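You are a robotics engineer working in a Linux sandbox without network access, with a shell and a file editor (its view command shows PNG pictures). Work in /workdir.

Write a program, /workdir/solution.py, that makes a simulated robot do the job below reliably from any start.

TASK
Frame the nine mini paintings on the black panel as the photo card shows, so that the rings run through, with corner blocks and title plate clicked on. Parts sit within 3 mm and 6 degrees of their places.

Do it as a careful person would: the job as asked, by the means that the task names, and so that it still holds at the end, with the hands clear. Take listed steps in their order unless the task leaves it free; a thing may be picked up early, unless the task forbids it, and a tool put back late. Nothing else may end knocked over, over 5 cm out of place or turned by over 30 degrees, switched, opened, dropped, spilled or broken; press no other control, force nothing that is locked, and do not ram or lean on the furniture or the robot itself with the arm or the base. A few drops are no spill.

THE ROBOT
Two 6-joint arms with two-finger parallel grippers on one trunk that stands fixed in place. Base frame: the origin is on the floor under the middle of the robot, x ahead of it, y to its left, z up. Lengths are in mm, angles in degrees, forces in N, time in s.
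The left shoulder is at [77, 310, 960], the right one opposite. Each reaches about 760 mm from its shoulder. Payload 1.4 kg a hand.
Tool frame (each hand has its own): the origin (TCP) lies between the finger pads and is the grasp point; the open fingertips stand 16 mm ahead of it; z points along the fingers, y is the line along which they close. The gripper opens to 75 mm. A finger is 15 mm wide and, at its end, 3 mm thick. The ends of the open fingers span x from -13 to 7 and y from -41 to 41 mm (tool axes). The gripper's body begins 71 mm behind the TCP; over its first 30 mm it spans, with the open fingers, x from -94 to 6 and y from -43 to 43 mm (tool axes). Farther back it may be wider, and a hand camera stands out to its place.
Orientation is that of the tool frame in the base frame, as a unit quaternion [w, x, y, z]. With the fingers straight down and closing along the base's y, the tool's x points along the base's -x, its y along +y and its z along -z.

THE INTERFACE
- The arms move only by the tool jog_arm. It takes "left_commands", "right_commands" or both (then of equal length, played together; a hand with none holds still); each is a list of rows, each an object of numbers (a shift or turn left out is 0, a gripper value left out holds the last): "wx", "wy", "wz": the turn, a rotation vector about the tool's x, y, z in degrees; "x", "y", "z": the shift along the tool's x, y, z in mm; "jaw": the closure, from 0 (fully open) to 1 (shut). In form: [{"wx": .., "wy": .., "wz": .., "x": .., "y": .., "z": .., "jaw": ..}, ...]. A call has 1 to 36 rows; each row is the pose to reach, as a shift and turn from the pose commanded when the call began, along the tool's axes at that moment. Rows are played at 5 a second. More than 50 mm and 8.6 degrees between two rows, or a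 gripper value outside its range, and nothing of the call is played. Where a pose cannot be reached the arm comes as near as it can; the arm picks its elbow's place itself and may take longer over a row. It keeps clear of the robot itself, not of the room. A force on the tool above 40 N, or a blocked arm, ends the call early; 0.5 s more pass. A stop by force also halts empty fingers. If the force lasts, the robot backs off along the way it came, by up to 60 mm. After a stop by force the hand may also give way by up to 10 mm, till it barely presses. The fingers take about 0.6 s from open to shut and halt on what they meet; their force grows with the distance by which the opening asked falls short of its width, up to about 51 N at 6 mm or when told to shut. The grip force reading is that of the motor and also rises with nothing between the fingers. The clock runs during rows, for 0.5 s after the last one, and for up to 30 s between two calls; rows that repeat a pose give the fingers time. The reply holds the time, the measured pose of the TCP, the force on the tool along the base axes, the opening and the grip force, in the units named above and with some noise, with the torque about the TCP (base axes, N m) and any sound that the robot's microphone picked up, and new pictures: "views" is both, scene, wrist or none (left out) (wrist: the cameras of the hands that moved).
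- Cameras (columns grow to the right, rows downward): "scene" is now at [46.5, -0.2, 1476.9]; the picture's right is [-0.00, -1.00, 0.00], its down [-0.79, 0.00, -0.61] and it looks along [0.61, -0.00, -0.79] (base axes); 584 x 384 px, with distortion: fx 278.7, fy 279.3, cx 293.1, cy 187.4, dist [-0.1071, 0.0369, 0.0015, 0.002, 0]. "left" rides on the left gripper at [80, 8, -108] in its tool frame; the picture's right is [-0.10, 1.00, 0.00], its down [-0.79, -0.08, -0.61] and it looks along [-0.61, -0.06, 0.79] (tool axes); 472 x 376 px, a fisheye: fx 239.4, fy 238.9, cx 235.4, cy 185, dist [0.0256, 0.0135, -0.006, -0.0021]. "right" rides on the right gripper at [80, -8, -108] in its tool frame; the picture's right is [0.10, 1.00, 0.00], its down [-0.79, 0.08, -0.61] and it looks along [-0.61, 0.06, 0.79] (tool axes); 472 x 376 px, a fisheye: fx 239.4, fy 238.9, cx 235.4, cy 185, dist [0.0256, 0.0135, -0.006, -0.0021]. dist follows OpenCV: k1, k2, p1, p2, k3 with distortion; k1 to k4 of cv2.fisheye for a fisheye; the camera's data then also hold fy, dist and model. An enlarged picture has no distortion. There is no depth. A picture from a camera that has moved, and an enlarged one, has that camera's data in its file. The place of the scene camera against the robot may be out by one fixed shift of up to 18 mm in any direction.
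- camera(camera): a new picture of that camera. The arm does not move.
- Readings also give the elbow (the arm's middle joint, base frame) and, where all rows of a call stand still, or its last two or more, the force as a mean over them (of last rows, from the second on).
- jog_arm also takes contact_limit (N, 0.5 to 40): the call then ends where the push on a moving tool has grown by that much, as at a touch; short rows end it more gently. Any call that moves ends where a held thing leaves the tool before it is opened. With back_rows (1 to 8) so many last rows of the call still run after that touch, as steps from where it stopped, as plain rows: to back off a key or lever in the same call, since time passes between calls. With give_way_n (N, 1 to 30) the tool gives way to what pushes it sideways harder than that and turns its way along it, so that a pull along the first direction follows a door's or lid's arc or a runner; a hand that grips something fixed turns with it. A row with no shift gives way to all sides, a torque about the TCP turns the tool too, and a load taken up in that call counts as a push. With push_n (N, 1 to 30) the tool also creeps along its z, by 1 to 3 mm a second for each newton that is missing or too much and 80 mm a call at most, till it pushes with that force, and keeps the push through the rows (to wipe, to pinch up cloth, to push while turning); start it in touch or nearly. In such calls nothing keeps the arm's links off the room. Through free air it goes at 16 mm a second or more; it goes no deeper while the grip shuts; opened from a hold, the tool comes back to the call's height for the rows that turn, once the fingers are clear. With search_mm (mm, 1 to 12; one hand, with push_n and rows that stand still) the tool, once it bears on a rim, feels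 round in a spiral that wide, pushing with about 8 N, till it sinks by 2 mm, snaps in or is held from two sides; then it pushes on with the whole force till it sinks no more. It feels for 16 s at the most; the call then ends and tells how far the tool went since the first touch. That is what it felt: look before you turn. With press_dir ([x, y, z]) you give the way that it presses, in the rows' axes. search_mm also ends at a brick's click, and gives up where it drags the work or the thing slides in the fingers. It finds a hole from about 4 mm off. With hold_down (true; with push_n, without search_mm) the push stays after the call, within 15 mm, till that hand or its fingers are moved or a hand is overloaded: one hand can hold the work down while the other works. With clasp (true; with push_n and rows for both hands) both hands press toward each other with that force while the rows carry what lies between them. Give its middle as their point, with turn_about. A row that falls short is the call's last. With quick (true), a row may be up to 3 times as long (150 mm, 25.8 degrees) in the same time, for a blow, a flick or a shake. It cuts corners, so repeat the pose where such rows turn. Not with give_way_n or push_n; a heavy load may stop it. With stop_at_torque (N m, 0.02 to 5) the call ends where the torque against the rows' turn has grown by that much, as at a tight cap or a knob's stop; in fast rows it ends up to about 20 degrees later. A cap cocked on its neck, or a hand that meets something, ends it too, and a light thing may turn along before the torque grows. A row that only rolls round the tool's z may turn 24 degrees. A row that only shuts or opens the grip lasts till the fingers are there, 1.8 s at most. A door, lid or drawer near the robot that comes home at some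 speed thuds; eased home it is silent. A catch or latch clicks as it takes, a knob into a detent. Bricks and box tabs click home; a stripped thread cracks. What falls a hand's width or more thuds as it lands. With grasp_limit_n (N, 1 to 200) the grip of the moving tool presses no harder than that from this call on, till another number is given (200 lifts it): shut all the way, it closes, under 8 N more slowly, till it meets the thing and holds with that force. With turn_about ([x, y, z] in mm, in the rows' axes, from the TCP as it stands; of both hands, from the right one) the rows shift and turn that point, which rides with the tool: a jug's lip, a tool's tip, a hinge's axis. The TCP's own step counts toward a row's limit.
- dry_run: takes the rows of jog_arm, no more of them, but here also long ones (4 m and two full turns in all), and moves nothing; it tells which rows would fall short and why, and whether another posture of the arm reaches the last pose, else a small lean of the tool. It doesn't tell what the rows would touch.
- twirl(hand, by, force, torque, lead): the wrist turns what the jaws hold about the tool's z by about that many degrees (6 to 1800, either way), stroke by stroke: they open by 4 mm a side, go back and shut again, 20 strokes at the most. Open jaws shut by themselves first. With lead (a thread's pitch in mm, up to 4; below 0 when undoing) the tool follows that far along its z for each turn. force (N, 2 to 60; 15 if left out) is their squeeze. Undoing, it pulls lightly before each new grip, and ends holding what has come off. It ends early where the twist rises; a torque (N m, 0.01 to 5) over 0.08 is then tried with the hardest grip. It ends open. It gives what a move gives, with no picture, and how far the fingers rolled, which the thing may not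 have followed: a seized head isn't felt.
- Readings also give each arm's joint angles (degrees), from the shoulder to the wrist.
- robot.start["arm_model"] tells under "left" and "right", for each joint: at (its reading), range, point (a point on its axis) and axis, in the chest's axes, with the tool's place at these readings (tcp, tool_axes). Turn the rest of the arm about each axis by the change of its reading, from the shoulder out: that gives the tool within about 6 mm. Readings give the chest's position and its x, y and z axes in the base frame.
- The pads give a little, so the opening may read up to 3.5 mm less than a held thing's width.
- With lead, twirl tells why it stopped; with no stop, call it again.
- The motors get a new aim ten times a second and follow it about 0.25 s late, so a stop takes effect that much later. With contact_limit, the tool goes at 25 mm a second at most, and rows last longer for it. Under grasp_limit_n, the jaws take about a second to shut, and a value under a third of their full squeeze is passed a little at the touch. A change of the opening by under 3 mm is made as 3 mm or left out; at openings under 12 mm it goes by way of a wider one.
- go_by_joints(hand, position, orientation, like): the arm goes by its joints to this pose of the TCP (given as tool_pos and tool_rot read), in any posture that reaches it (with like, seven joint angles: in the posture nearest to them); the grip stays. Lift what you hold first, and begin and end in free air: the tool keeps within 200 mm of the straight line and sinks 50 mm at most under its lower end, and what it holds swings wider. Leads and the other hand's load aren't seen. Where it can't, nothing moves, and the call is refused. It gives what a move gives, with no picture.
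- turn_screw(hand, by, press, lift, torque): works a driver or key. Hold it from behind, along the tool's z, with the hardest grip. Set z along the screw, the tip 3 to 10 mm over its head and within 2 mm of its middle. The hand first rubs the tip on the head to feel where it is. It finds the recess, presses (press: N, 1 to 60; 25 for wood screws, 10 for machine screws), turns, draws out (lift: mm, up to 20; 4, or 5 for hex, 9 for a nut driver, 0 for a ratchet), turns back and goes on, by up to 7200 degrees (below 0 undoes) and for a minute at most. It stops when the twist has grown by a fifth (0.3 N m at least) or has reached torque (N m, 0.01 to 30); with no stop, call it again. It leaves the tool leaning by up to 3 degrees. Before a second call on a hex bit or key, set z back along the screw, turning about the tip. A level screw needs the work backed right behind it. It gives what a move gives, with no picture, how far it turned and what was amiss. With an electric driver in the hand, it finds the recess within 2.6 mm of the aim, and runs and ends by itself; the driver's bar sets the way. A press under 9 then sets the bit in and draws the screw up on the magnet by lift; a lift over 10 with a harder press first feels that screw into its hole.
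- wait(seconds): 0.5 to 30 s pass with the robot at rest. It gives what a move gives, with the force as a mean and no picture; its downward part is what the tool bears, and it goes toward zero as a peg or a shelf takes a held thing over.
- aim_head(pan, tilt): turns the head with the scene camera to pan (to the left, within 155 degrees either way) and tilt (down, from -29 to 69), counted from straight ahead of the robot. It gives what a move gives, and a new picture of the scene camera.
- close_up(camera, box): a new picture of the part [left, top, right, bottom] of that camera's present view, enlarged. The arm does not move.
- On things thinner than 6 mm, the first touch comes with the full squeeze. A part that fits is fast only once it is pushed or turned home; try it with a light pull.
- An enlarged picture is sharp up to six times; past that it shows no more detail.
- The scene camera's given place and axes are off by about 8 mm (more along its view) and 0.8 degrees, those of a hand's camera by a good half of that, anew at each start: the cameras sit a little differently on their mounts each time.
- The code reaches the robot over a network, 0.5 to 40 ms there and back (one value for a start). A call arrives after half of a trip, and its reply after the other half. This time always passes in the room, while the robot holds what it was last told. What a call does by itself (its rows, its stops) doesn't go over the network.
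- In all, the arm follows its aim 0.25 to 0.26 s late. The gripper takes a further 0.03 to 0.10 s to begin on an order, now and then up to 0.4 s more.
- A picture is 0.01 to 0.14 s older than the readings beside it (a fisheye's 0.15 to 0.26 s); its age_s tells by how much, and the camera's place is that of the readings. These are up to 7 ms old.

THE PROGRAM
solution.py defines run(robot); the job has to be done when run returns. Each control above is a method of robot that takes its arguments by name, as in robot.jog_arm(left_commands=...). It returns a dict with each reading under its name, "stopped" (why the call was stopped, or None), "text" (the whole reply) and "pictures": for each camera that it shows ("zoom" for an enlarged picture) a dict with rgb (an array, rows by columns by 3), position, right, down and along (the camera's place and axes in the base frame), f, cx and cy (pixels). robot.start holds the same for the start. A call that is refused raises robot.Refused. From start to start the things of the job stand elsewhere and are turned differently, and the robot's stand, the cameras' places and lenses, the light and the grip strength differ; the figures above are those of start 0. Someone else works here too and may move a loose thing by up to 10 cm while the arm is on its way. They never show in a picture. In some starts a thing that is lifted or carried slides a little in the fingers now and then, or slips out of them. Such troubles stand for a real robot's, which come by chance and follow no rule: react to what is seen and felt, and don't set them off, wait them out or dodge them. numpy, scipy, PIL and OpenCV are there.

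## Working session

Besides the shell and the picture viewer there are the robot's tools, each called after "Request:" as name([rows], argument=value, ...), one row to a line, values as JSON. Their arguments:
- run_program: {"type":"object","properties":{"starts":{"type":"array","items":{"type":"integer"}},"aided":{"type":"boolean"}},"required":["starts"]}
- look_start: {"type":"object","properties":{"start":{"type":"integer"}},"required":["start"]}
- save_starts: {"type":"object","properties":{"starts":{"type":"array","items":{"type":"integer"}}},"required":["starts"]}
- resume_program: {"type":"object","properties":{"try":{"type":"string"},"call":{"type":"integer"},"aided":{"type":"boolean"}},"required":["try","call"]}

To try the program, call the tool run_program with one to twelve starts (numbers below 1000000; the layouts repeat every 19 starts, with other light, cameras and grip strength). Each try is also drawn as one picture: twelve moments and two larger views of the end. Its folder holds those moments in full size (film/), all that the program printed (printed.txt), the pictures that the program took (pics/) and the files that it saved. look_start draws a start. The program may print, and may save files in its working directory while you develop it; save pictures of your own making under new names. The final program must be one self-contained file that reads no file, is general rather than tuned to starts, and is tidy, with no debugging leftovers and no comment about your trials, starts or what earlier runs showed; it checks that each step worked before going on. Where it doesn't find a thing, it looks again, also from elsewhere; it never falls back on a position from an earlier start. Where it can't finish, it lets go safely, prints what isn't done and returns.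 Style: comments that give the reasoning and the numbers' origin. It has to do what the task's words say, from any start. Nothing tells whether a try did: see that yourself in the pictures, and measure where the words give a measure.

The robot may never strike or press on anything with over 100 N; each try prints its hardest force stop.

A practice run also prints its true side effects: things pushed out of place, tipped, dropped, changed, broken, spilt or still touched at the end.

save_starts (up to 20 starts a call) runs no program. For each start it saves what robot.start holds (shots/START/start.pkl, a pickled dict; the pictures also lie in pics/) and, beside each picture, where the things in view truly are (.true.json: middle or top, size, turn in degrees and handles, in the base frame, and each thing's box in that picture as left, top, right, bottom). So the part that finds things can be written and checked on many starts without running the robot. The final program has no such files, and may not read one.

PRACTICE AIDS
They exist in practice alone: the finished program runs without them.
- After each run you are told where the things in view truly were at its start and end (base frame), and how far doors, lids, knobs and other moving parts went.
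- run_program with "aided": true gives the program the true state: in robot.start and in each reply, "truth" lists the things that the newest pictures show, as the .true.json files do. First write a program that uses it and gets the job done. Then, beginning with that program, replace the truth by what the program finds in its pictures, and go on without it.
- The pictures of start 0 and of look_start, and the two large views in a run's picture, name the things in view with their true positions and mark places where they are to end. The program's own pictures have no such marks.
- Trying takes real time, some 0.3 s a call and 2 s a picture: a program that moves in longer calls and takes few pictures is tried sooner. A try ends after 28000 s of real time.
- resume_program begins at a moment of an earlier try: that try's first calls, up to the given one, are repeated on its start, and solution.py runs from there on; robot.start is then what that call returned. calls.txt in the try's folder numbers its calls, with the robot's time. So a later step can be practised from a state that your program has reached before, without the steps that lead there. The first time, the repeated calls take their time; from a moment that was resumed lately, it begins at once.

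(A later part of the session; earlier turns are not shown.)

```bash
cd /workdir && cat src/20_vision.py src/30_arm.py
```

```text
# ----------------------------------------------------------------------------
# Pictures, and fitting a shape's edges to them.
# ----------------------------------------------------------------------------

def given_pose(picture):
    """The camera pose that comes with a picture."""
    u, _, vt = np.linalg.svd(np.array([picture['right'], picture['down'], picture['along']]).T)
    return pose(u @ vt, picture['position'])


def sample(image, pixels):
    flat = pixels.reshape(-1, 2).astype(np.float32)
    rows = -(-len(flat) // 1024)
    padded = np.zeros((rows * 1024, 2), np.float32)
    padded[:len(flat)] = flat
    values = cv2.remap(image, padded.reshape(rows, 1024, 2), None, cv2.INTER_LINEAR,
                       borderMode=cv2.BORDER_REPLICATE)
    return values.reshape(rows * 1024, -1)[:len(flat)].reshape(*pixels.shape[:-1], -1)


class View:
    """A picture, its lens, the camera's pose, and the robot's own parts in it."""

    def __init__(self, picture, camera, screens=()):
        self.image = picture['rgb'].astype(np.float32)
        self.height, self.width = self.image.shape[:2]
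        self.f = picture['f']
        self.focal = np.array([picture['f'], picture.get('fy', picture['f'])])
        self.centre = np.array([picture['cx'], picture['cy']])
        self.lens, self.dist = picture.get('model'), picture.get('dist')
        self.camera = camera
        self.screens = list(screens)  # (shape, pose in the camera's frame, margin)
        self.slopes = {}

    def project(self, points):
        local = transform(inverse(self.camera), points)
        flat = local[..., :2] / np.maximum(local[..., 2:], 1e-3)
        square = np.minimum((flat ** 2).sum(axis=-1, keepdims=True), 1e6)
        if self.lens == 'fisheye':
            radius = np.sqrt(square) + 1e-9
            angle = np.minimum(np.arctan(radius), 1.35)
            flat = flat / radius * angle * np.polyval([*self.dist[3::-1], 1], angle ** 2)
        elif self.lens:
            flat = flat * (1 + self.dist[0] * square + self.dist[1] * square ** 2)
        return flat * self.focal + self.centre

    def rays(self, pixels):
        """Lines of sight through pixels of a picture without distortion."""
        flat = (np.asarray(pixels, float) - self.centre) / self.focal
        return np.concatenate([flat, np.ones_like(flat[..., :1])], axis=-1) @ self.camera[:3, :3].T

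    def on_level(self, pixels, z):
        rays, eye = self.rays(pixels), self.camera[:3, 3]
        return eye + rays * (z - eye[2]) / np.minimum(rays[..., 2:], -1e-3)

    def inside(self, pixels, border=3):
        result = ((pixels >= border) & (pixels <= (self.width - 1 - border, self.height - 1 - border))).all(axis=-1)
        if self.lens == 'fisheye':  # its corners are dark beyond about one radian
            result &= np.linalg.norm((pixels - self.centre) / self.focal, axis=-1) < 1.0
        return result

    def hidden(self, points, others=()):
        """Which points lie behind the robot's parts or the (shape, pose) pairs in `others`."""
        eye = self.camera[:3, 3]
        screens = [(s, self.camera @ p, m) for s, p, m in self.screens] + [(s, p, 0.0) for s, p in others]
        result = np.zeros(len(points), bool)
        if len(points):
            # Stopping short keeps a point from being hidden by what it rests on.
            short = points + 1.5 * unit(eye - points)
            for shape, frame, margin in screens:
                back = inverse(frame)
                result |= shape.hides(transform(back, eye), transform(back, short), margin)
        return result

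    def outline(self, shape, frame):
        """The pixels that a shape covers."""
        mask = np.zeros((self.height, self.width), np.uint8)
        for solid in shape.solids:
            corners = np.clip(self.project(transform(frame, solid.hull())), -3000, 3000)
            cv2.fillConvexPoly(mask, cv2.convexHull(np.round(corners * 8).astype(np.int32)), 1, shift=3)
        return mask > 0

    def flat(self, frame, width, height, step):
        """The colours of a rectangle about a frame's origin, with its y upward."""
        x, y = (np.arange(step / 2 - side / 2, side / 2, step) for side in (width, height))
        points = transform(frame, np.dstack([*np.meshgrid(x, -y), np.zeros((len(y), len(x)))]))
        pixels = self.project(points)
        blur = max(0.4 * length(pixels[0, 1] - pixels[0, 0]), 0.3)
        return sample(cv2.GaussianBlur(self.image, (0, 0), blur), pixels)

    def slope(self, blur):
        """Colour gradients, scaled so that a step of one grey level gives one."""
        if blur not in self.slopes:
            smooth = cv2.GaussianBlur(self.image, (0, 0), blur)
            scale = math.sqrt(2 * np.pi * (blur ** 2 + 1)) / 8
            self.slopes[blur] = [cv2.Sobel(smooth, -1, dx, 1 - dx, scale=scale) for dx in (1, 0)]
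        return self.slopes[blur]


class Edges:
    """The points on a shape's edges that one view should show."""

    def __init__(self, view, shape, frame, others, spacing=6.0, border=3):
        eye = transform(inverse(frame), view.camera[:3, 3])
        points, along, weights, rim, out = shape.edges_seen(eye, spacing / view.f)
        world = transform(frame, points)
        keep = view.inside(view.project(world), border)
        keep &= (world - view.camera[:3, 3]) @ view.camera[:3, 2] > 10
        keep[keep] = ~view.hidden(world[keep], others)
        self.view, self.points, self.weights, self.rim = view, world[keep], weights[keep], rim[keep]
        self.pixels = view.project(self.points)
        self.tangents = unit(view.project(self.points + 0.1 * along[keep] @ frame[:3, :3].T) - self.pixels)
        self.normals = self.tangents[:, ::-1] * (1, -1)
        outward = view.project(self.points + 0.1 * out[keep] @ frame[:3, :3].T) - self.pixels
        self.normals *= np.sign((self.normals * outward).sum(axis=1, keepdims=True) + 1e-12)

    def steps(self, reach):
        """Colour steps across the edges: their offsets in pixels and their clearness, 0 to 1."""
        offsets = np.arange(-reach - 2, reach + 3)
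        line = self.pixels[:, None] + offsets[None, :, None] * self.normals[:, None]
        strips = np.stack([line + k * self.tangents[:, None] for k in (-2, -1, 0, 1, 2)])
        colours = sample(self.view.image, strips).mean(axis=0)
        change = np.linalg.norm(colours[:, 2:] - colours[:, :-2], axis=2)
        before, here, after = change[:, :-2], change[:, 1:-1], change[:, 2:]
        peak = (here > before) & (here >= after) & self.view.inside(line[:, 2:-2], 1)
        fine = 0.5 * (before - after) / np.minimum(before - 2 * here + after, -1e-6)
        # The grain gives steps of about 6 levels. Sharpening puts a weak echo two
        # pixels beside each strong step; it is no edge.
        echo = here < 0.4 * cv2.dilate(here, np.ones((1, 7), np.uint8))
        clear = here ** 2 / (here ** 2 + 14.0 ** 2)
        return offsets[2:-2] + np.clip(fine, -0.5, 0.5), np.where(peak & ~echo, clear, 0)

    def jacobian(self, pivot):
        """Pixels across each edge for a shift (mm) and a turn about the pivot (degrees)."""
        by_shift = np.column_stack([((self.view.project(self.points + 0.05 * axis) - self.pixels)
                                     * self.normals).sum(axis=1) / 0.05 for axis in np.eye(3)])
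        return np.hstack([by_shift, np.radians(np.cross(self.points - pivot, by_shift))])


class Fit:
    """A fitted pose, the share of its edges that was found, and how sure it is."""

    def __init__(self, frame, support=0.0, count=0, covariance=None):
        self.pose, self.support, self.count = frame, support, count
        self.covariance = np.eye(6) * 1e4 if covariance is None else covariance


def refine(shape, frame, views, spread, others=(), reaches=(10, 5, 3, 3), pivot=None, prior=None):
    """Moves a shape until its edges lie on the pictures' edges.

    `spread` holds how far the prior pose may be off: three shifts and three
    turns about the pivot, along the base axes.
    """
    prior = frame if prior is None else prior
    anchor = transform(inverse(prior), prior[:3, 3] if pivot is None else pivot)
    stiffness = np.diag(1 / np.asarray(spread, float) ** 2)
    result = Fit(frame)
    for reach in reaches:
        seen = [e for e in (Edges(v, shape, frame, others) for v in views) if len(e.points)]
        if sum(len(e.points) for e in seen) < 8:
            return Fit(frame)
        centre = transform(frame, anchor)
        jacobian = np.vstack([e.jacobian(centre) for e in seen])
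        weights = np.concatenate([e.weights for e in seen])
        offsets, clear = (np.vstack(part) for part in zip(*(e.steps(reach) for e in seen)))
        drift = np.r_[centre - transform(prior, anchor), rotation_vector(frame[:3, :3] @ prior[:3, :3].T)]
        step, rows = np.zeros(6), np.arange(len(weights))
        for width in np.geomspace(reach / 1.5, max(0.8, reach / 5), 7):
            misses = offsets - (jacobian @ step)[:, None]
            votes = clear * np.exp(-0.5 * (misses / width) ** 2)
            best = votes.argmax(axis=1)
            # Neighbouring points err together, so each counts as 1.5 px of error.
            trust = weights * votes[rows, best] / max(1.5, width) ** 2
            normal = jacobian.T @ (jacobian * trust[:, None]) + stiffness
            step += np.linalg.solve(normal, jacobian.T @ (trust * misses[rows, best]) - stiffness @ (drift + step))
        frame = shift(*step[:3]) @ turn_about(step[3:], centre) @ frame
        found = (clear * np.exp(-0.5 * ((offsets - (jacobian @ step)[:, None]) / 1.2) ** 2)).max(axis=1)
        result = Fit(frame, float(weights @ found / weights.sum()), len(weights), np.linalg.inv(normal))
    return result


def edge_scores(view, pixels, normals, weights, blur):
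    """Mean clearness of the edges across the normals, for each row of pixels."""
    across, down = (sample(s, pixels) for s in view.slope(blur))
    nx, ny = normals[..., :1], normals[..., 1:]
    right = ((across * nx + down * ny) ** 2).sum(axis=-1)
    wrong = ((across * ny - down * nx) ** 2).sum(axis=-1)
    clear = right / (right + 3 * wrong + 25.0 ** 2) * view.inside(pixels, 1)
    return clear @ weights / weights.sum()


def slide_guesses(shape, frame, view, others, angle, count=3, rolls=(0,), scales=(1,)):
    """Poses that lay the shape on edges when it is slid over the picture by up to `angle`."""
    edges = Edges(view, shape, frame, others, spacing=9.0, border=0)
    if len(edges.points) < 8:
        return [frame]
    some = slice(None, None, 1 + len(edges.points) // 160)
    points, normals, weights = edges.points[some], edges.normals[some], edges.weights[some]
    eye, middle = view.camera[:3, 3], points.mean(axis=0)
    ray = unit(middle - eye)
    first = unit(np.cross(ray, view.camera[:3, 1]))
    second = np.cross(ray, first)
    stride = max(angle / 10, math.degrees(2.5 / view.f))
    blur = round(min(5.0, max(1.5, 0.6 * math.radians(stride) * view.f)))
    ticks = np.arange(-math.ceil(angle / stride), math.ceil(angle / stride) + 1) * stride
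    grid = np.array([(a, b) for a in ticks for b in ticks if math.hypot(a, b) <= angle + stride / 2])
    swings = Rotation.from_rotvec(np.radians(grid @ [first, second])).as_matrix()
    found = []
    for roll, scale in itertools.product(rolls, scales):
        change = shift(*(middle - eye) * (scale - 1)) @ turn_about(ray * roll, eye)
        moved = np.einsum('nij,pj->npi', swings, transform(change, points) - eye) + eye
        scores = edge_scores(view, view.project(moved), normals, weights, blur)
        found += [(scores[i], grid[i], pose(swings[i], eye - swings[i] @ eye) @ change)
                  for i in np.argsort(-scores)[:25]]
    chosen = []
    for _, place, change in sorted(found, key=lambda item: -item[0]):
        if len(chosen) < count and all(length(place - other) > 1.5 * stride for other, _ in chosen):
            chosen.append((place, change))
    return [change @ frame for _, change in chosen]


# ----------------------------------------------------------------------------
# One arm: its kinematics, where it truly is, and its moves.
# ----------------------------------------------------------------------------

# Link lengths, from robot.start['arm_model'].
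SHOULDER_OFFSET, UPPER_ARM, FOREARM, ELBOW_ZERO = 20.0, 264.0, 252.2, 13.8
WRIST_LINK, WRIST_TO_TCP = 74.0, np.array([44.6, 0.0, 166.0])


class Posture:
    """The joint angles that give a tool pose (or many), and how far they are from their limits."""

    def __init__(self, base, tool):
        self.base, self.tool = base, tool
        self.wrist = tool[..., :3, 3] - tool[..., :3, :3] @ WRIST_TO_TCP
        x, y, z = np.moveaxis(self.wrist - base, -1, 0)
        azimuth = np.arctan2(y, x)
        cos, sin = np.cos(azimuth)[..., None], np.sin(azimuth)[..., None]
        # The tool's three axes: their parts outward in the arm's plane, beside it and upward.
        out = cos * tool[..., 0, :3] + sin * tool[..., 1, :3]
        side, up = cos * tool[..., 1, :3] - sin * tool[..., 0, :3], tool[..., 2, :3]
        pitch = np.arctan2(out[..., 2], up[..., 2]) % (2 * np.pi)
        hinge = np.cos(pitch)[..., None] * out - np.sin(pitch)[..., None] * up
        self.radius = np.hypot(x, y) - SHOULDER_OFFSET - WRIST_LINK * np.sin(pitch)
        self.height = z - WRIST_LINK * np.cos(pitch)
        self.stretch = stretch = np.hypot(self.radius, self.height)
        bend = np.arccos(np.clip((stretch ** 2 - UPPER_ARM ** 2 - FOREARM ** 2) / (2 * UPPER_ARM * FOREARM), -1, 1))
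        self.lift = (np.arctan2(self.radius, self.height)
                     - np.arctan2(FOREARM * np.sin(bend), UPPER_ARM + FOREARM * np.cos(bend)))
        self.azimuth, self.pitch, self.yaw, self.roll = np.degrees(
            [azimuth, pitch, np.arcsin(np.clip(side[..., 2], -1, 1)), np.arctan2(-hinge[..., 1], hinge[..., 0])])
        flex = self.pitch - np.degrees(self.lift + bend) - ELBOW_ZERO
        # One number for the room left: degrees at a joint, or 2 mm of reach.
        self.room = np.min([(UPPER_ARM + FOREARM - stretch) / 2, (self.radius - 110) / 2, 88 - abs(flex),
                            88 - abs(self.yaw), 118 - abs(self.roll), 100 - abs(self.azimuth)], axis=0)

    def knuckle(self):
        """Where the forearm ends."""
        return self.base + rotation((0, 0, self.azimuth)) @ (SHOULDER_OFFSET + self.radius, 0, self.height)

    def error_map(self):
        """How the tool's true pose (shift, turn) depends on the arm's error terms.

        The terms are: six joint zeros; sag of the shoulder, elbow and two wrist
        joints in proportion to their levers; the base's place; a local rest.
        """
        out, side, _ = rotation((0, 0, self.azimuth)).T
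        pitch = math.radians(self.pitch)
        shoulder = self.base + SHOULDER_OFFSET * out
        elbow = shoulder + UPPER_ARM * (math.sin(self.lift) * out + math.cos(self.lift) * Z_AXIS)
        axes = np.array([Z_AXIS, side, side, side, math.cos(pitch) * out - math.sin(pitch) * Z_AXIS, self.tool[:3, 2]])
        pivots = np.array([self.base, shoulder, elbow, self.knuckle(), self.wrist, self.wrist])
        joints = np.vstack([np.radians(np.cross(axes, self.tool[:3, 3] - pivots)).T, axes.T])
        levers = [self.radius / 400 - 1, (pivots[3] - elbow) @ out / 250 - 1,
                  math.sin(pitch), math.sin(math.radians(self.yaw))]
        return np.hstack([joints, joints[:, 1:5] * levers, np.eye(6)[:, :3], np.eye(6)])


def tool_between(base, first, last, share):
    """A tool pose on the way between two postures, with each wrist joint turning evenly."""
    def mix(a, b):
        return a + share * (b - a)
    knuckle = mix(first.knuckle(), last.knuckle())
    link = rotation((0, 0, heading(knuckle - base)))
    # The straight way is bent outward where it would pass close by the shoulder.
    knuckle += link[:, 0] * max(0, min(first.radius, last.radius, 260) + SHOULDER_OFFSET - (knuckle - base) @ link[:, 0])
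    link = link @ rotation((0, mix(first.pitch, last.pitch), 0))
    axes = link @ rotation((-mix(first.yaw, last.yaw), 0, 0)) @ rotation((0, 0, mix(first.roll, last.roll)))
    position = knuckle + WRIST_LINK * link[:, 2] + axes @ WRIST_TO_TCP
    position[2] = max(position[2], mix(first.tool[2, 3], last.tool[2, 3]))
    return pose(axes, position)


def nudged(frame, twist):
    return pose(rotation(twist[3:]) @ frame[:3, :3], frame[:3, 3] + twist[:3])


def twist_between(start, end):
    return np.r_[end[:3, 3] - start[:3, 3], rotation_vector(end[:3, :3] @ start[:3, :3].T)]


class Arm:
    """Poses given to an arm are true ones; it allows for its own errors."""

    # Spread of the error terms: the readings are said to be some mm and 2 to 6 degrees off.
    LOCAL_SPREAD = np.array([1.5, 1.5, 1.5, 0.4, 0.4, 0.4])
    ERROR_SPREAD = np.r_[1, 1, 1, 2.5, 2.5, 2.5, 0.6, 0.6, 1, 1, 12, 12, 8, LOCAL_SPREAD]

    def __init__(self, robot, name):
        self.robot, self.name = robot, name
        start = robot.start
        points = start['arm_model'][name]['point']
        self.base = np.array([points[0][0], points[0][1], points[1][2]]) + start['chest position']
        self.errors = np.zeros(len(self.ERROR_SPREAD))
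        self.doubt = np.diag(self.ERROR_SPREAD ** 2)
        self.failures = []      # tool poses at which a step went wrong
        self.snaps = 0          # clicks heard so far
        self.take(start)
        self.command = self.reading.copy()
        picture = start['pictures'][name]
        self.mount = inverse(self.reading) @ given_pose(picture)
        self.lens = View(picture, np.eye(4))
        self.load = self.hold = None  # the part in the fingers, and its pose in the tool frame

    def take(self, reply):
        w, x, y, z = reply[self.name + '_tool_rot']
        self.reading = pose(Rotation.from_quat([x, y, z, w]).as_matrix(), reply[self.name + '_tool_pos'])
        self.opening = reply[self.name + '_grip_width']
        self.force = np.array(reply[self.name + '_wrist_force'])
        self.reply = reply
        self.listen(reply)

    def listen(self, reply):
        self.snaps += any(word in str(reply.get('heard')) for word in ('snap', 'click'))

    # Where the tool truly is.

    def error_at(self, reading):
        return Posture(self.base, reading).error_map() @ self.errors

    def tool(self):
        return nudged(self.reading, self.error_at(self.reading))

    def as_read(self, tool):
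        reading = tool
        for _ in range(3):
            reading = nudged(tool, -self.error_at(reading))
        return reading

    def spread(self):
        slopes = Posture(self.base, self.reading).error_map()
        return np.sqrt(np.diag(slopes @ self.doubt @ slopes.T))

    def learn(self, tool, covariance):
        """Kalman update of the error terms with a seen tool pose. Gives the weighted surprise."""
        slopes = Posture(self.base, self.reading).error_map()
        weights = np.linalg.inv(slopes @ self.doubt @ slopes.T + covariance)
        surprise = weights @ (twist_between(self.reading, tool) - slopes @ self.errors)
        self.errors += self.doubt @ slopes.T @ surprise
        self.doubt -= self.doubt @ slopes.T @ weights @ slopes @ self.doubt
        return surprise

    def forget(self, distance, angle):
        """Play in the joints makes the local rest fade with every move."""
        keep = np.ones(len(self.errors))
        keep[-6:] = 0.9 * math.exp(-distance / 120 - angle / 40)
        self.errors *= keep
        self.doubt *= np.outer(keep, keep)
        self.doubt[-6:, -6:] += np.diag((1 - keep[-6:] ** 2) * self.LOCAL_SPREAD ** 2)

    def note_failure(self):
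        """Other ways are preferred from now on, and the next look searches 4 mm and 0.8 degrees wider."""
        self.failures.append(self.tool())
        self.doubt += np.diag((self.ERROR_SPREAD / 3) ** 2)

    def points(self, opening=None):
        """Points on the hand and on what it holds."""
        points = gripper_points(self.opening if opening is None else opening)
        return np.vstack([points, transform(self.hold, self.load.kind.skin)]) if self.load else points

    # Moves.

    def jog(self, commands, opening=None, **options):
        """Plays commanded poses, one a row. Tells whether they ran to their end."""
        before = self.reading
        # A row may step 50 mm and 8.6 degrees at the most, and a call has 36 rows.
        commands = [blend(a, b, (k + 1) / count) for a, b in zip([self.command] + commands, commands)
                    for count in [1 + int(max(np.divide(apart(a, b), (48, 8.3))))] for k in range(count)]
        for first in range(0, len(commands), 36):
            rows = []
            for command in commands[first:first + 36]:
                step = inverse(self.command) @ command
                rows.append(dict(zip(('x', 'y', 'z', 'wx', 'wy', 'wz'),
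                                     map(float, [*step[:3, 3], *rotation_vector(step)]))))
                if opening is not None:
                    rows[-1]['jaw'] = float(np.clip(1 - opening / FULL_OPENING, 0, 1))
            self.take(self.robot.jog_arm(**{self.name + '_commands': rows}, **options))
            self.command = command
            if self.reply['stopped'] or 'push_n' in options:
                self.command = self.reading.copy()
                break
        self.forget(*apart(before, self.reading))
        return not (commands and self.reply['stopped'])

    @staticmethod
    def paced(way, step):
        """Poses along way(share) in rows of `step` mm or 7.5 degrees, easing in and out."""
        shares = np.linspace(0, 1, 21)
        poses = [way(share) for share in shares]
        rows = np.cumsum([0] + [max(d / step, a / 7.5, 1e-6) for d, a in map(apart, poses, poses[1:])])
        count = math.ceil(rows[-1] + (rows[-1] > 1.5))
        marks = np.clip((np.arange(1, count + 1) - 0.5) / (count - 1), 0, 1) if count > 2 \
            else np.arange(1, count + 1) / count
        return [way(np.interp(mark * rows[-1], rows, shares)) for mark in marks]

    def line(self, start, end, step):
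        return [] if max(apart(start, end)) < 0.02 else self.paced(lambda share: blend(start, end, share), step)

    def in_reach(self, command):
        posture = Posture(self.base, command)
        excess = max(0.0, posture.stretch - UPPER_ARM - FOREARM + 3)
        return shift(*rotation((0, 0, posture.azimuth))[:, 0] * -excess) @ command

    def route(self, tool, points, level, retreat=0.0):
        """Commands that take the tool up till its points are above the level, across, and down.

        With `retreat` the crossing is made that much nearer to the shoulder.
        """
        start, end = self.command, self.as_read(tool)
        level -= min(self.error_at(start)[2], self.error_at(end)[2])

        def raised(command):
            return self.in_reach(shift(z=max(0.0, level - transform(command, points)[:, 2].min())) @ command)

        def drawn_in(command):
            posture = Posture(self.base, command)
            back = np.clip(posture.radius - 300, 0, retreat)
            return shift(*rotation((0, 0, posture.azimuth))[:, 0] * -back) @ command

        first, last = (Posture(self.base, drawn_in(raised(command))) for command in (start, end))
        rows = self.line(start, raised(start), 25) + self.line(raised(start), first.tool, 35)
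        rows += self.paced(lambda share: raised(tool_between(self.base, first, last, share)), 30 if self.load else 42)
        return rows + self.line(last.tool, raised(end), 35) + self.line(raised(end), end, 20)

    def settle(self):
        """Allows for the gap between where the tool was sent and where it is.

        Friction stops it about 0.6 mm off at random, and making up for all of that
        would overshoot. A gap four times as wide is no chance.
        """
        self.command = blend(self.command, self.reading, 1 if apart(self.command, self.reading)[0] > 2.5 else 0.4)

    def move(self, tool, step=25, opening=None, **options):
        self.settle()
        return self.jog(self.line(self.command, self.as_read(tool), step), opening, **options)

    def push_down(self, force, rows, **options):
        return self.grip(None, rows, push_n=force, press_dir=[float(-value) for value in self.command[2, :3]], **options)

    def grip(self, opening, rows=1, **options):
        return self.jog([self.command] * rows, opening, **options)

    # Its camera.

    def screens(self, load=False, margin=1.5):
        back = inverse(self.mount)
        result = [(gripper_shape(self.opening), back, margin)]
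        if load and self.load:
            result.append((self.load.shape, back @ self.hold, margin))
        return result

    def find_fingers(self):
        """The fingers' fit in the camera's picture, by which it tells where it sits: some way off its given place."""
        picture = self.close_up(np.array(list(itertools.product([0], (-42, 42), (-30, 20)))))
        fingers, view = Shape(*finger_solids(self.opening)), View(picture, self.mount)
        guesses = [guess for scale in np.arange(0.84, 1.17, 0.04)
                   for guess in slide_guesses(fingers, np.eye(4), view, (), 5, 1, scales=[scale])]
        return max((refine(fingers, guess, [view], [5, 5, 5, 0.4, 0.4, 0.4], pivot=self.mount[:3, 3], prior=np.eye(4))
                    for guess in guesses), key=lambda fit: fit.support)

    def close_up(self, points, border=12):
        """An enlarged picture that holds these points of the tool frame, as far as the camera sees them."""
        # A picture is a quarter of a second old, and the soft arm needs as long again to come to rest.
        self.take(self.robot.wait(seconds=0.5))
        pixels = self.lens.project(transform(inverse(self.mount), points))
        box = box_around(pixels, border, self.lens, least=80)
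        reply = self.robot.close_up(camera=self.name, box=box)
        self.listen(reply)
        return reply['pictures']['zoom']

    def view(self, picture, load=False):
        return View(picture, self.tool() @ self.mount, self.screens(load))


def box_around(pixels, border, view, least):
    size = np.array([view.width, view.height])
    low, high = np.clip(pixels.min(axis=0) - border, 0, size), np.clip(pixels.max(axis=0) + border, 0, size)
    half = np.maximum(high - low, least) / 2
    middle = np.clip((low + high) / 2, half, size - half)
    return [int(value) for value in (*(middle - half), *(middle + half))]
```

```bash
cd /workdir && cat src/40_card.py src/45_bench.py
```

```text
# ----------------------------------------------------------------------------
# Colours, and the photo card.
# ----------------------------------------------------------------------------

def tints(colours, grey):
    """Redness, yellowness and lightness against a grey, as logarithms, so that shade tells little."""
    red, green, blue = np.moveaxis(np.log((np.maximum(colours, 0) + 10) / (np.asarray(grey) + 10)), -1, 0)
    return red - green, green - blue, (red + green + blue) / 3


def ramp(values, low, high):
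    return np.clip((values - low) / (high - low), 0, 1)


def standardised(values):
    return unit((values - values.mean()).ravel())


class Card:
    """The photo card: a drawing of the finished panel, in the panel's own proportions."""

    DRAWING = np.array([[-128.0, 128, 0], [128, 128, 0], [128, -160, 0], [-128, -160, 0]])
    FOOT = np.array([0, -176.0, 0])  # the white margin below the drawing is 16 wide

    def __init__(self, view, frame):
        # `frame` lays the drawing at full size on the lines of sight through it.
        self.frame, self.eye = frame, view.camera[:3, 3]
        self.white = np.median(view.flat(frame @ shift(y=136), 200, 6, 3), axis=(0, 1))
        self.cells = [self.hues(view.flat(frame @ shift(*seat[:2, 3]), 44, 44, 4), self.white)
                      for seat in PAINTING.seats]
        self.title = self.script(view, frame @ PLATE.seats[0], 66, 12)

    @classmethod
    def find(cls, view):
        """The dark quadrilateral that has nine coloured cells with black between them, or None."""
        grey = np.log(cv2.GaussianBlur(view.image, (0, 0), 0.7).mean(axis=2) + 10)
        lens = np.array([[view.f, 0, view.centre[0]], [0, view.f, view.centre[1]], [0, 0, 1]])
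        ticks = np.abs((np.arange(-94, 96, 4) + PITCH / 2) % PITCH - PITCH / 2) < 25
        pattern = standardised(np.outer(ticks, ticks).astype(float))
        best, found = 0.6, None
        for level in np.linspace(*np.percentile(grey, (1, 80)), 14):
            for contour in cv2.findContours(np.uint8(grey < level), cv2.RETR_LIST, cv2.CHAIN_APPROX_SIMPLE)[0]:
                corners = cv2.approxPolyDP(cv2.convexHull(contour), 4, True)[:, 0].astype(float)
                if len(corners) != 4 or cv2.contourArea(contour) < (0.12 * view.f) ** 2:
                    continue
                corners = corners[np.argsort(np.arctan2(*(corners - corners.mean(axis=0)).T[::-1]))]
                _, vector, place = cv2.solvePnP(cls.DRAWING, corners, lens, None, flags=cv2.SOLVEPNP_SQPNP)
                frame = view.camera @ pose(cv2.Rodrigues(vector)[0], place[:, 0])
                likeness = pattern @ standardised(np.log(view.flat(frame, 192, 192, 4).max(axis=2) + 10))
                if likeness > best:
                    best, found = likeness, frame
        return None if found is None else cls(view, found)

    def obstacle(self, level):
        """The card and the room behind it, where its stand is. Its foot is on the table."""
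        foot = transform(self.frame, self.FOOT)
        scale = (self.eye[2] - level) / (self.eye[2] - foot[2])
        size = 320 * scale
        frame = pose(self.frame[:3, :3], self.eye + scale * (foot - self.eye))
        return Shape(block(size + 8, size + 8, -40, 4, (0, size / 2))), frame

    @staticmethod
    def hues(colours, grey):
        """Hue as a direction, which glare leaves alone; white and grey are the third axis."""
        red, yellow, _ = tints(colours, grey)
        return unit(np.dstack([red, yellow, np.full_like(red, 0.25)]))

    def likeness(self, view, frame, grey):
        """How like a painting's face is to each cell, for each quarter turn of its frame."""
        face = self.hues(view.flat(frame @ shift(z=PAINTING.size[2]), 44, 44, 4), grey)
        return np.array([[(cell * np.rot90(face, -k)).sum(axis=2).mean() for k in range(4)] for cell in self.cells])

    @staticmethod
    def script(view, frame, width, height):
        """Dark strokes of about a millimetre, without the shade of their ground."""
        grey = np.float32(np.log(view.flat(frame, width, height, 0.5).mean(axis=2) + 10))
        return cv2.GaussianBlur(grey, (0, 0), 6) - cv2.GaussianBlur(grey, (0, 0), 1)

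    def title_match(self, view, frame):
        """How like the plate's title is to the card's: about 0.8 the right way round, else 0.4."""
        face = self.script(view, frame @ shift(z=PLATE.size[2]), 76, 18)
        return max(cv2.matchTemplate(face, cv2.resize(self.title, None, fx=scale, fy=scale), cv2.TM_CCOEFF_NORMED).max()
                   for scale in (0.95, 0.98, 1.01, 1.04, 1.07))
# ----------------------------------------------------------------------------
# The table and what is on it, as the head's camera shows them.
# ----------------------------------------------------------------------------

def stitched(tiles):
    """One picture from enlarged parts of the same view."""
    f = float(np.median([tile['f'] for tile in tiles]))
    spans = [(np.array([(0, 0), tile['rgb'].shape[1::-1]]) - (tile['cx'], tile['cy'])) / tile['f'] for tile in tiles]
    low, high = np.min(spans, axis=0)[0], np.max(spans, axis=0)[1]
    flat = np.dstack(np.meshgrid(*(np.arange(a, b, 1 / f) for a, b in zip(low, high))))
    image, depth = np.zeros((*flat.shape[:2], 3), np.uint8), np.full(flat.shape[:2], -np.inf)
    for tile in tiles:
        pixels = np.float32(flat * tile['f'] + (tile['cx'], tile['cy']))
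        inner = np.minimum(pixels, np.array(tile['rgb'].shape[1::-1]) - 1 - pixels).min(axis=2)
        part = cv2.remap(tile['rgb'], pixels, None, cv2.INTER_CUBIC, borderMode=cv2.BORDER_REPLICATE)
        image[inner > depth], depth = part[inner > depth], np.maximum(depth, inner)
    return dict(tiles[0], rgb=image, f=f, fy=f, cx=-low[0] * f, cy=-low[1] * f)


def table_grid(level, step):
    """Level points over all that the arms can reach."""
    x, y = np.meshgrid(np.arange(120, 920, step), np.arange(-860, 860, step), indexing='ij')
    return np.dstack([x, y, np.full(x.shape, level)]).astype(float)


def patches(view, evidence, level, size, count, margin=0.0):
    """Level rectangles that hold more of the evidence than the bands beside them: (middle, yaw)."""
    step = float(np.clip(min(size) / 10, 2.5, 5))
    grid = table_grid(level, step)
    pixels = view.project(grid)
    top = sample(cv2.GaussianBlur(np.float32(evidence), (0, 0), 0.4 * step), pixels)[..., 0]
    rows, columns = (2 * round(side / step / 2) + 1 for side in size)
    down, across = (round((side / 2 + margin) / step + 2) for side in size)
    span = math.ceil(math.hypot(*top.shape))
    best, yaws = np.zeros(top.shape, np.float32), np.zeros(top.shape)
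    for yaw in np.arange(0, 90 if size[0] == size[1] else 180, 3 if max(size) > 150 else 10):
        warp = cv2.getRotationMatrix2D((top.shape[1] / 2, top.shape[0] / 2), -float(yaw), 1)
        warp[:, 2] += (span - np.array(top.shape[::-1])) / 2
        turned = cv2.warpAffine(top, warp, (span, span))
        ends, sides = cv2.blur(turned, (columns, 3)), cv2.blur(turned, (3, rows))
        beside = (np.maximum(np.roll(ends, down, 0), np.roll(ends, -down, 0)) * size[1]
                  + np.maximum(np.roll(sides, across, 1), np.roll(sides, -across, 1)) * size[0]) / sum(size)
        response = cv2.warpAffine(cv2.blur(turned, (columns, rows)) - 0.8 * beside, warp, top.shape[::-1],
                                  flags=cv2.WARP_INVERSE_MAP | cv2.INTER_LINEAR)
        yaws[response > best], best = yaw, np.maximum(best, response)
    best[~view.inside(pixels)] = 0
    found = []
    while len(found) < count and best.max() > 0.04:
        peak = np.unravel_index(best.argmax(), best.shape)
        found.append((grid[peak], yaws[peak]))
        local = (grid - grid[peak]) @ rotation((0, 0, yaws[peak]))
        best[(np.abs(local[..., :2]) < np.array(size) / 2 + min(size) / 3).all(axis=2)] = 0
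    return found


class Survey:
    """A view of the whole table, with each pixel's evidence for each kind of thing.

    The limits lie between the tints of the materials: redness and yellowness are
    about 0.2 and 0.4 for the boards, 0.3 and 0.55 for the rails, 0.3 and 0.2 for
    the corner blocks, and 0.2 and 0.85 for the brass.
    """

    def __init__(self, view, level):
        self.view = view
        smooth = cv2.GaussianBlur(view.image, (0, 0), 0.8)
        colours = sample(smooth, view.project(table_grid(level, 8)[25:85, 45:170])).reshape(-1, 3)
        red, yellow, light = tints(colours, 100)
        # The table's grey fills most of the view; the rest is warmer or darker.
        plain = (red + yellow < np.median(red + yellow)) & (light > np.percentile(light, 30))
        self.grey = np.median(colours[plain], axis=0)
        red, yellow, light = tints(smooth, self.grey)
        dark = ramp(light, -0.3, -0.6)
        paint = np.max([ramp(-red, 0.06, 0.2), ramp(-yellow, 0.06, 0.2), ramp(red, 0.5, 0.65) * (1 - dark),
                        ramp(yellow - 3 * red, 0.3, 0.6), ramp(red - 2 * yellow, 0.2, 0.35) * (1 - dark)], axis=0)
        self.dark = dark
        self.wood = ramp(red + yellow, 0.15, 0.4) * (1 - dark)
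        self.evidence = {
            PAINTING: paint,
            PLATE: ramp(yellow - red, 0.3, 0.55) * ramp(red, -0.1, 0) * (1 - dark),
            CORNER: dark * ramp(red, 0.08, 0.18) * ramp(yellow - red, 0.2, 0.1),
            RAIL: ramp(red + yellow, 0.1, 1.1) * ramp(yellow - red, -0.05, 0.1) * (1 - paint)}

    def share(self, kind, frame):
        """The mean evidence within a part's outline."""
        covered = self.view.outline(kind.shape, frame)
        return float(self.evidence[kind][covered].mean()) if covered.any() else 0.0

    def search(self, shape, frames, reach, count):
        """The best of these poses, each slid over the level by up to `reach` (x, y) to meet edges."""
        found = []
        for frame in frames:
            edges = Edges(self.view, shape, frame, (), spacing=4.0)
            if len(edges.points) < 8:
                continue
            some = slice(None, None, 1 + len(edges.points) // 90)
            ticks = [np.arange(-r, r + 1, 2.0) for r in reach]
            yaw = heading(frame[:3, 0])
            moves = np.array(list(itertools.product(*ticks, [0]))) @ rotation((0, 0, yaw)).T
            pixels = self.view.project(edges.points[some] + moves[:, None])
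            scores = edge_scores(self.view, pixels, edges.normals[some], edges.weights[some], 1.2)
            found.append((scores.max(), shift(*moves[scores.argmax()]) @ frame))
        return [frame for _, frame in sorted(found, key=lambda item: -item[0])[:count]]


def levelled(frame):
    return pose(rotation(turn_onto(frame[:3, 2], Z_AXIS)) @ frame[:3, :3], frame[:3, 3])


def find_panel(survey, shape, level, doubt):
    """The panel's fit, when its face is within `doubt` of that level."""
    eye, fits = survey.view.camera[:3, 3], []
    tilt = 2.0 if doubt else 0.2
    for middle, yaw in patches(survey.view, survey.dark, level, (256, 288), 3):
        places = [middle + (middle - eye) * rise / (middle[2] - eye[2]) for rise in np.arange(-doubt, doubt + 1, 15)]
        frames = [shift(*place) @ turn(z=yaw + extra) @ shift(y=16) for place in places for extra in range(0, 360, 90)]
        fits += [refine(shape, frame, [survey.view], [20, 20, 1 + doubt, tilt, tilt, 5])
                 for frame in survey.search(shape, frames, (30, 30), 3)]
        if max((fit.support for fit in fits), default=0) > 0.7:
            break
    return max(fits, key=lambda fit: fit.support, default=Fit(None))


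def find_edge(survey, level, panel):
    """The table's near edge, as a frame whose x points onto the table."""
    best = (-1, None)
    for yaw in np.arange(-12, 12.1, 0.5):
        frame = shift(*panel[:2, 3], level) @ turn(z=yaw)
        x, y = np.meshgrid(np.arange(-120, -480, -1.0), np.arange(-400, 401, 10.0), indexing='ij')
        points = transform(frame, np.dstack([x, y, 0 * x]))
        light = np.log(sample(survey.view.image, survey.view.project(points))[..., 2] + 10)
        # In blue the grey top is much lighter than its wooden rim and the floor.
        drop = np.percentile(light[:-3] - light[3:], 30, axis=1)
        if drop.max() > best[0]:
            best = (drop.max(), frame @ shift(x[np.argmax(drop > 0.7 * drop.max()), 0]))
    return best[1]


class Terrain:
    """A map, in cells of 1 mm, of how high the things stand. Each solid counts as flat-topped."""

    CORNER, SIZE = np.array([60, -900]), (960, 1800)

    def __init__(self, things, level):
        self.maps = {0: np.full(self.SIZE, level, np.float32)}
        hulls = [transform(frame, solid.hull()) for shape, frame in things for solid in shape.solids]
        for hull in sorted(hulls, key=lambda points: points[:, 2].max()):
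            outline = cv2.convexHull(np.int32(np.round((hull[:, :2] - self.CORNER)[:, ::-1] * 8)))
            cv2.fillConvexPoly(self.maps[0], outline, float(hull[:, 2].max()), shift=3)

    def at(self, points, margin=0):
        """The greatest height within `margin` of each point; below zero, the least."""
        if margin not in self.maps:
            size = 2 * abs(margin) + 1
            kernel = cv2.getStructuringElement(cv2.MORPH_ELLIPSE if size < 12 else cv2.MORPH_RECT, (size, size))
            self.maps[margin] = (cv2.dilate if margin > 0 else cv2.erode)(self.maps[0], kernel)
        cells = np.clip(np.round(points[..., :2] - self.CORNER).astype(int), 0, np.array(self.SIZE) - 1)
        return self.maps[margin][cells[..., 0], cells[..., 1]]

    def gap(self, points, margin=0):
        """How far the lowest of the points is above the things."""
        return (points[..., 2] - self.at(points, margin)).min(axis=-1)

    def rest(self, kind, frame, margin=0):
        """The pose in which a part comes to lie here: its middle as low as can be."""
        for _ in range(3):
            points, middle = transform(frame, kind.skin), transform(frame, kind.middle)
            heights = self.at(points, margin)
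            if np.ptp(heights) < 0.5:
                break
            arms = np.column_stack([np.ones(len(points)), points[:, :2] - middle[:2]])
            rise, along_x, along_y = linprog([1, 0, 0], -arms, points[:, 2] - heights,
                                             bounds=[(None, None), *[(-0.2, 0.2)] * 2]).x
            frame = shift(z=rise) @ turn_about(np.degrees([along_y, -along_x, 0]), middle) @ frame
        return shift(z=-self.gap(transform(frame, kind.skin), margin)) @ frame


class Bench:
    """The table, the things that stay on it, and the parts."""

    OVERHANG = 25

    def __init__(self, survey, panel, card):
        self.panel, self.card, self.grey = panel, card, survey.grey
        self.level = panel[2, 3] - PANEL_THICKNESS
        self.edge = find_edge(survey, self.level, panel)
        self.stand = card.obstacle(self.level)
        self.boards, self.parts = [], []
        self.find_boards(survey)
        sides = np.vstack([transform(frame, shape.corners) for shape, frame in self.fixtures()])[:, 1]
        self.span = [sides.min(), sides.max()]

    def find_boards(self, survey):
        fits = []
        for middle, yaw in patches(survey.view, survey.wood * self.on_table(survey), self.level + 9, (260, 300), 4):
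            frames = [shift(*middle[:2], self.level) @ turn(z=yaw + extra) for extra in (-3, 0, 3)]
            fits += [refine(BOARD, frame, [survey.view], [10, 10, 1, 0.1, 0.1, 5])
                     for frame in survey.search(BOARD, frames, (24, 24), 1)]
        self.boards = [shift(*fit.pose[:2, 3], self.level) @ turn(z=heading(fit.pose[:3, 0]))
                       for fit in sorted(fits, key=lambda fit: -fit.support)[:2] if fit.support > 0.45]

    def on_table(self, survey):
        """The pixels in which a part may show: not the floor, and not the card."""
        view = survey.view
        floor = Shape(block(600, 3000, 0, 1, (-302, 0)))
        return ~view.outline(floor, self.edge) & ~view.outline(*self.stand)

    def fixtures(self):
        return [(PANEL, self.panel), self.stand] + [(BOARD, frame) for frame in self.boards]

    def things(self, *left_out):
        return self.fixtures() + [(part.shape, part.pose) for part in self.lying() if part not in left_out]

    def terrain(self, *left_out):
        return Terrain(self.things(*left_out), self.level)

    def within(self, points, margin):
        """Which points are sure to be on the table: its sides lie beyond all that has been seen on it."""
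        return (transform(inverse(self.edge), points)[..., 0] > margin) \
            & (points[..., 1] > self.span[0]) & (points[..., 1] < self.span[1])

    def on_panel(self, part):
        return PANEL.solids[0].distance(transform(inverse(self.panel), part.middle()[None]) * (1, 1, 0))[0] < 1

    def lying(self):
        return [part for part in self.parts if not part.grip]

    def loose(self):
        return [part for part in self.lying() if part.seat is None]

    def strays(self):
        return [part for part in self.loose() if self.on_panel(part)]

    def open_seats(self, part):
        """The seats that a part may take now. A corner block's cap covers the ends of two rails."""
        def taken(kind):
            return {other.seat for other in self.parts if other.kind is kind}

        def covered(seat):
            points = transform(self.panel @ part.kind.seats[seat], part.kind.skin)
            return any(other.shape.distance(transform(inverse(other.pose), points)).min() < 12
                       for other in self.strays() if other is not part)

        seats = [part.cell] if part.kind is PAINTING else range(len(part.kind.seats))
        return [seat for seat in seats if seat not in taken(part.kind) and not covered(seat)
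                and (part.kind is not CORNER or {seat, (seat - 1) % 4} <= taken(RAIL))]

    def claim_seat(self, part):
        """Takes a part that is found on a seat as seated. A hand has yet to look at it."""
        for seat, yaw in itertools.product(self.open_seats(part), range(0, 360, part.kind.same)):
            frame = self.panel @ part.kind.seats[seat] @ turn(z=yaw)
            distance, angle = apart(frame, part.pose)
            if distance < 4 and angle < 6:
                part.seat, part.pose = seat, frame

    def assembly(self, *left_out):
        """The panel with what sits on it. The parts have some play, so their edges count less."""
        solids = [solid.moved(part.kind.seats[part.seat], 0.4) for part in self.parts
                  if part.seat is not None and part not in left_out for solid in part.shape.solids]
        return Shape(*PANEL.solids, *solids)

    def move_panel(self, frame):
        for part in self.lying():
            if self.on_panel(part):
                part.pose = frame @ inverse(self.panel) @ part.pose
        self.panel = frame

    def station(self):
        """Where the panel is to lie for the work, and the room that it sweeps on the way there.

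        The hands reach all seats upright once the middle pad is 400 mm ahead of the
        robot. The panel's rim may jut 10 mm over the table's edge; no seat does then.
        """
        corners = transform(self.panel, PANEL.solids[0].hull()[:4])
        inward, sideways, _ = self.edge[:3, :3].T
        pull = min(((corners - self.edge[:3, 3]) @ inward).min() + self.OVERHANG, self.panel[0, 3] - 400)
        ground = Terrain([(BOARD, frame) for frame in self.boards], self.level)
        rim = transform(self.panel, Shape(PANEL.solids[0]).skin(10))
        while pull > 20:
            for aside in sorted(range(-40, 41, 5), key=abs):
                move = aside * sideways - pull * inward
                if ground.at(rim + move, 8).max() < self.level + 1:
                    outline = cv2.convexHull(np.float32(np.vstack([corners, corners + move])[:, :2]))[:, 0]
                    rings = [np.column_stack([outline, np.full(len(outline), self.level + z)]) for z in (0, 40)]
                    return shift(*move) @ self.panel, Shape(Solid(rings, rounding=5))
            pull -= 10
        return None, None

    @staticmethod
    def lyings_near(survey, ground, kind, middle, yaw):
        """Poses of a part in a patch, for each way in which it can lie there."""
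        eye, frames = survey.view.camera[:3, 3], []
        for lying in kind.lyings:
            if kind is RAIL:
                yaws = yaw + np.array([-1.5, 0, 1.5])
            elif kind is PLATE:
                yaws = yaw + np.arange(-10, 11, 5)
            else:
                yaws = np.arange(0, 90 if abs(lying[2, 2]) > 0.9 else 360, 10)
            for extra in yaws:
                frame = turn(z=extra) @ lying @ shift(*-kind.middle)
                height = ground.at(middle) - transform(frame, kind.skin)[:, 2].min()
                place = eye + (middle - eye) * (height - eye[2]) / (middle[2] - eye[2])
                frames.append(shift(*place) @ frame)
        return frames

    def fit_part(self, survey, ground, kind, frames):
        """The best fit of a part from these rough poses, and a score for it."""
        reach = {RAIL: (36, 14), PAINTING: (20, 20)}.get(kind, (10, 10))
        fits, tried, others = [], [], self.things()
        for frame in survey.search(kind.shape, frames, reach, 4):
            sight = unit(transform(frame, kind.middle) - survey.view.camera[:3, 3])
            for margin in (-4, 4):
                guess = ground.rest(kind, frame, margin)
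                rise = (transform(guess, kind.middle) - transform(frame, kind.middle))[2]
                guess = shift(*sight[:2] * rise / sight[2]) @ guess
                if any(d < 1.5 and a < 2 for d, a in (apart(guess, other) for other in tried)):
                    continue
                tried.append(guess)
                tilt = 0.4 if apart(guess, frame)[1] < 0.5 else 3.0
                fit = refine(kind.shape, guess, [survey.view], [5, 5, tilt, tilt, tilt, 8], others,
                             reaches=(5, 3, 3), pivot=transform(guess, kind.middle))
                fits.append((self.score(survey, kind, fit), fit))
        return max(fits, key=lambda item: item[0], default=(0, None))

    def score(self, survey, kind, fit):
        if kind is PAINTING:
            return fit.support * ramp(self.card.likeness(survey.view, fit.pose, survey.grey).max(), 0.5, 0.9)
        return fit.support * ramp(survey.share(kind, fit.pose), 0.1, 0.45)

    def find_parts(self, survey):
        """Looks for the parts that are missing from the list."""
        known = len(self.parts)
        for kind in KINDS:
            missing = len(kind.seats) - sum(part.kind is kind for part in self.parts)
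            if not missing:
                continue
            free = self.on_table(survey)
            for part in self.lying():
                free &= ~survey.view.outline(part.shape, part.pose)
            size, margin = {RAIL: ((195, 24), 6), CORNER: ((38, 38), 8), PLATE: ((80, 22), 2)}.get(kind, ((54, 54), 2))
            level, ground = self.level + 5 + kind.middle[2], self.terrain()
            found = [self.fit_part(survey, ground, kind, self.lyings_near(survey, ground, kind, middle, yaw))
                     for middle, yaw in patches(survey.view, survey.evidence[kind] * free, level, size, missing + 4, margin)]
            for score, fit in sorted(found, key=lambda item: -item[0]):
                if missing and score > 0.3:
                    part = Part(kind, fit.pose)
                    if all(other.shape.distance(transform(inverse(other.pose), part.middle()[None]))[0] > 6
                           for other in self.lying()):
                        self.parts.append(part)
                        self.span = [min(self.span[0], fit.pose[1, 3]), max(self.span[1], fit.pose[1, 3])]
                        missing -= 1
        self.name_paintings(survey)
        for part in reversed(self.parts[known:]):  # the rails, found last, claim their seats before the blocks
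            if part.kind is not PAINTING:
                self.identify(survey.view, part)
            self.claim_seat(part)

    def review(self, survey):
        """Follows the panel, keeps the parts that are still where they were, and looks for the others."""
        assembly = self.assembly()
        fits = [refine(assembly, frame, [survey.view], [10, 10, 0.5, 0.1, 0.1, 3])
                for frame in survey.search(assembly, [self.panel @ turn(z=yaw) for yaw in (-4, -2, 0, 2, 4)], (16, 16), 2)]
        fit = max(fits, key=lambda fit: fit.support, default=Fit(None))
        if fit.support < 0.55:
            fit = find_panel(survey, assembly, self.panel[2, 3], 0)
        if fit.support > 0.45:
            self.move_panel(shift(*fit.pose[:2, 3], self.panel[2, 3]) @ turn(z=heading(fit.pose[:3, 0])))
        for part in self.lying():
            if not survey.view.inside(survey.view.project(part.middle()), 20):
                continue
            fit = refine(part.shape, part.pose, [survey.view], [4, 4, 0.5, 0.5, 0.5, 5], self.things(part), (5, 3, 3))
            if part.seat is not None:
                part.home &= part.looks > 2 or self.seems_home(survey, part, fit)
            elif self.score(survey, part.kind, fit) > 0.55:
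                part.pose = fit.pose
            else:
                self.parts.remove(part)
        self.find_parts(survey)

    def seems_home(self, survey, part, fit):
        """Whether a seated part looks right from the head, to which a raised part seems shifted."""
        if part.kind is PAINTING:
            likeness = self.card.likeness(survey.view, part.pose, survey.grey)
            if likeness[part.cell, 0] < likeness.max() - 0.02:
                return False
        distance, angle = apart(fit.pose, part.pose)
        return self.score(survey, part.kind, fit) > 0.3 and distance < 2.5 and angle < 4

    def name_paintings(self, survey):
        """Gives each new painting its cell of the card, and turns its frame the way the card has it."""
        new = [part for part in self.parts if part.kind is PAINTING and part.cell is None]
        cells = sorted(set(range(len(CELLS))) - {part.cell for part in self.parts})
        if new:
            likeness = np.array([self.card.likeness(survey.view, part.pose, survey.grey)[cells] for part in new])
            for index, choice in zip(*linear_sum_assignment(likeness.max(axis=2), maximize=True)):
                new[index].cell = cells[choice]
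                new[index].pose = new[index].pose @ turn(z=90 * likeness[index, choice].argmax())

    def identify(self, view, part):
        """Turns a part's pose to suit its picture, title or holes. Tells whether it was right before."""
        before, cell = part.pose, part.cell
        if part.kind is PAINTING:
            # Glare on the varnish lowers every likeness, so only a clear difference counts.
            likeness = self.card.likeness(view, before, (150, 150, 150))
            if likeness.max() > max(0.85, likeness[cell].max() + 0.08):
                part.cell = int(likeness.max(axis=1).argmax())
                self.parts = [other for other in self.parts if other is part or other.cell != part.cell]
            if likeness[part.cell].max() > max(0.8, likeness[part.cell, 0] + 0.05):
                part.pose = before @ turn(z=90 * likeness[part.cell].argmax())
        elif part.kind is PLATE:
            if self.card.title_match(view, before @ turn(z=180)) > self.card.title_match(view, before) + 0.1:
                part.pose = before @ turn(z=180)
        elif part.kind is RAIL:
            flipped = before @ shift(z=RAIL.size[2]) @ turn(y=180)
            if self.holes_show(view, part, flipped) > self.holes_show(view, part, before):
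                part.pose = flipped
        return part.pose is before and part.cell == cell

    def holes_show(self, view, rail, frame):
        """Above zero if the rail's holes are seen where this pose has them, below if not; zero if out of sight."""
        if frame[:3, 2] @ unit(frame[:3, 3] - view.camera[:3, 3]) < 0.25:
            return 0.0
        fit = refine(HOLES, frame, [view], [2, 2, 2, 0.5, 0.5, 0.5], self.things(rail), reaches=(5, 3))
        return fit.support - 0.4 if fit.count else 0.0
```

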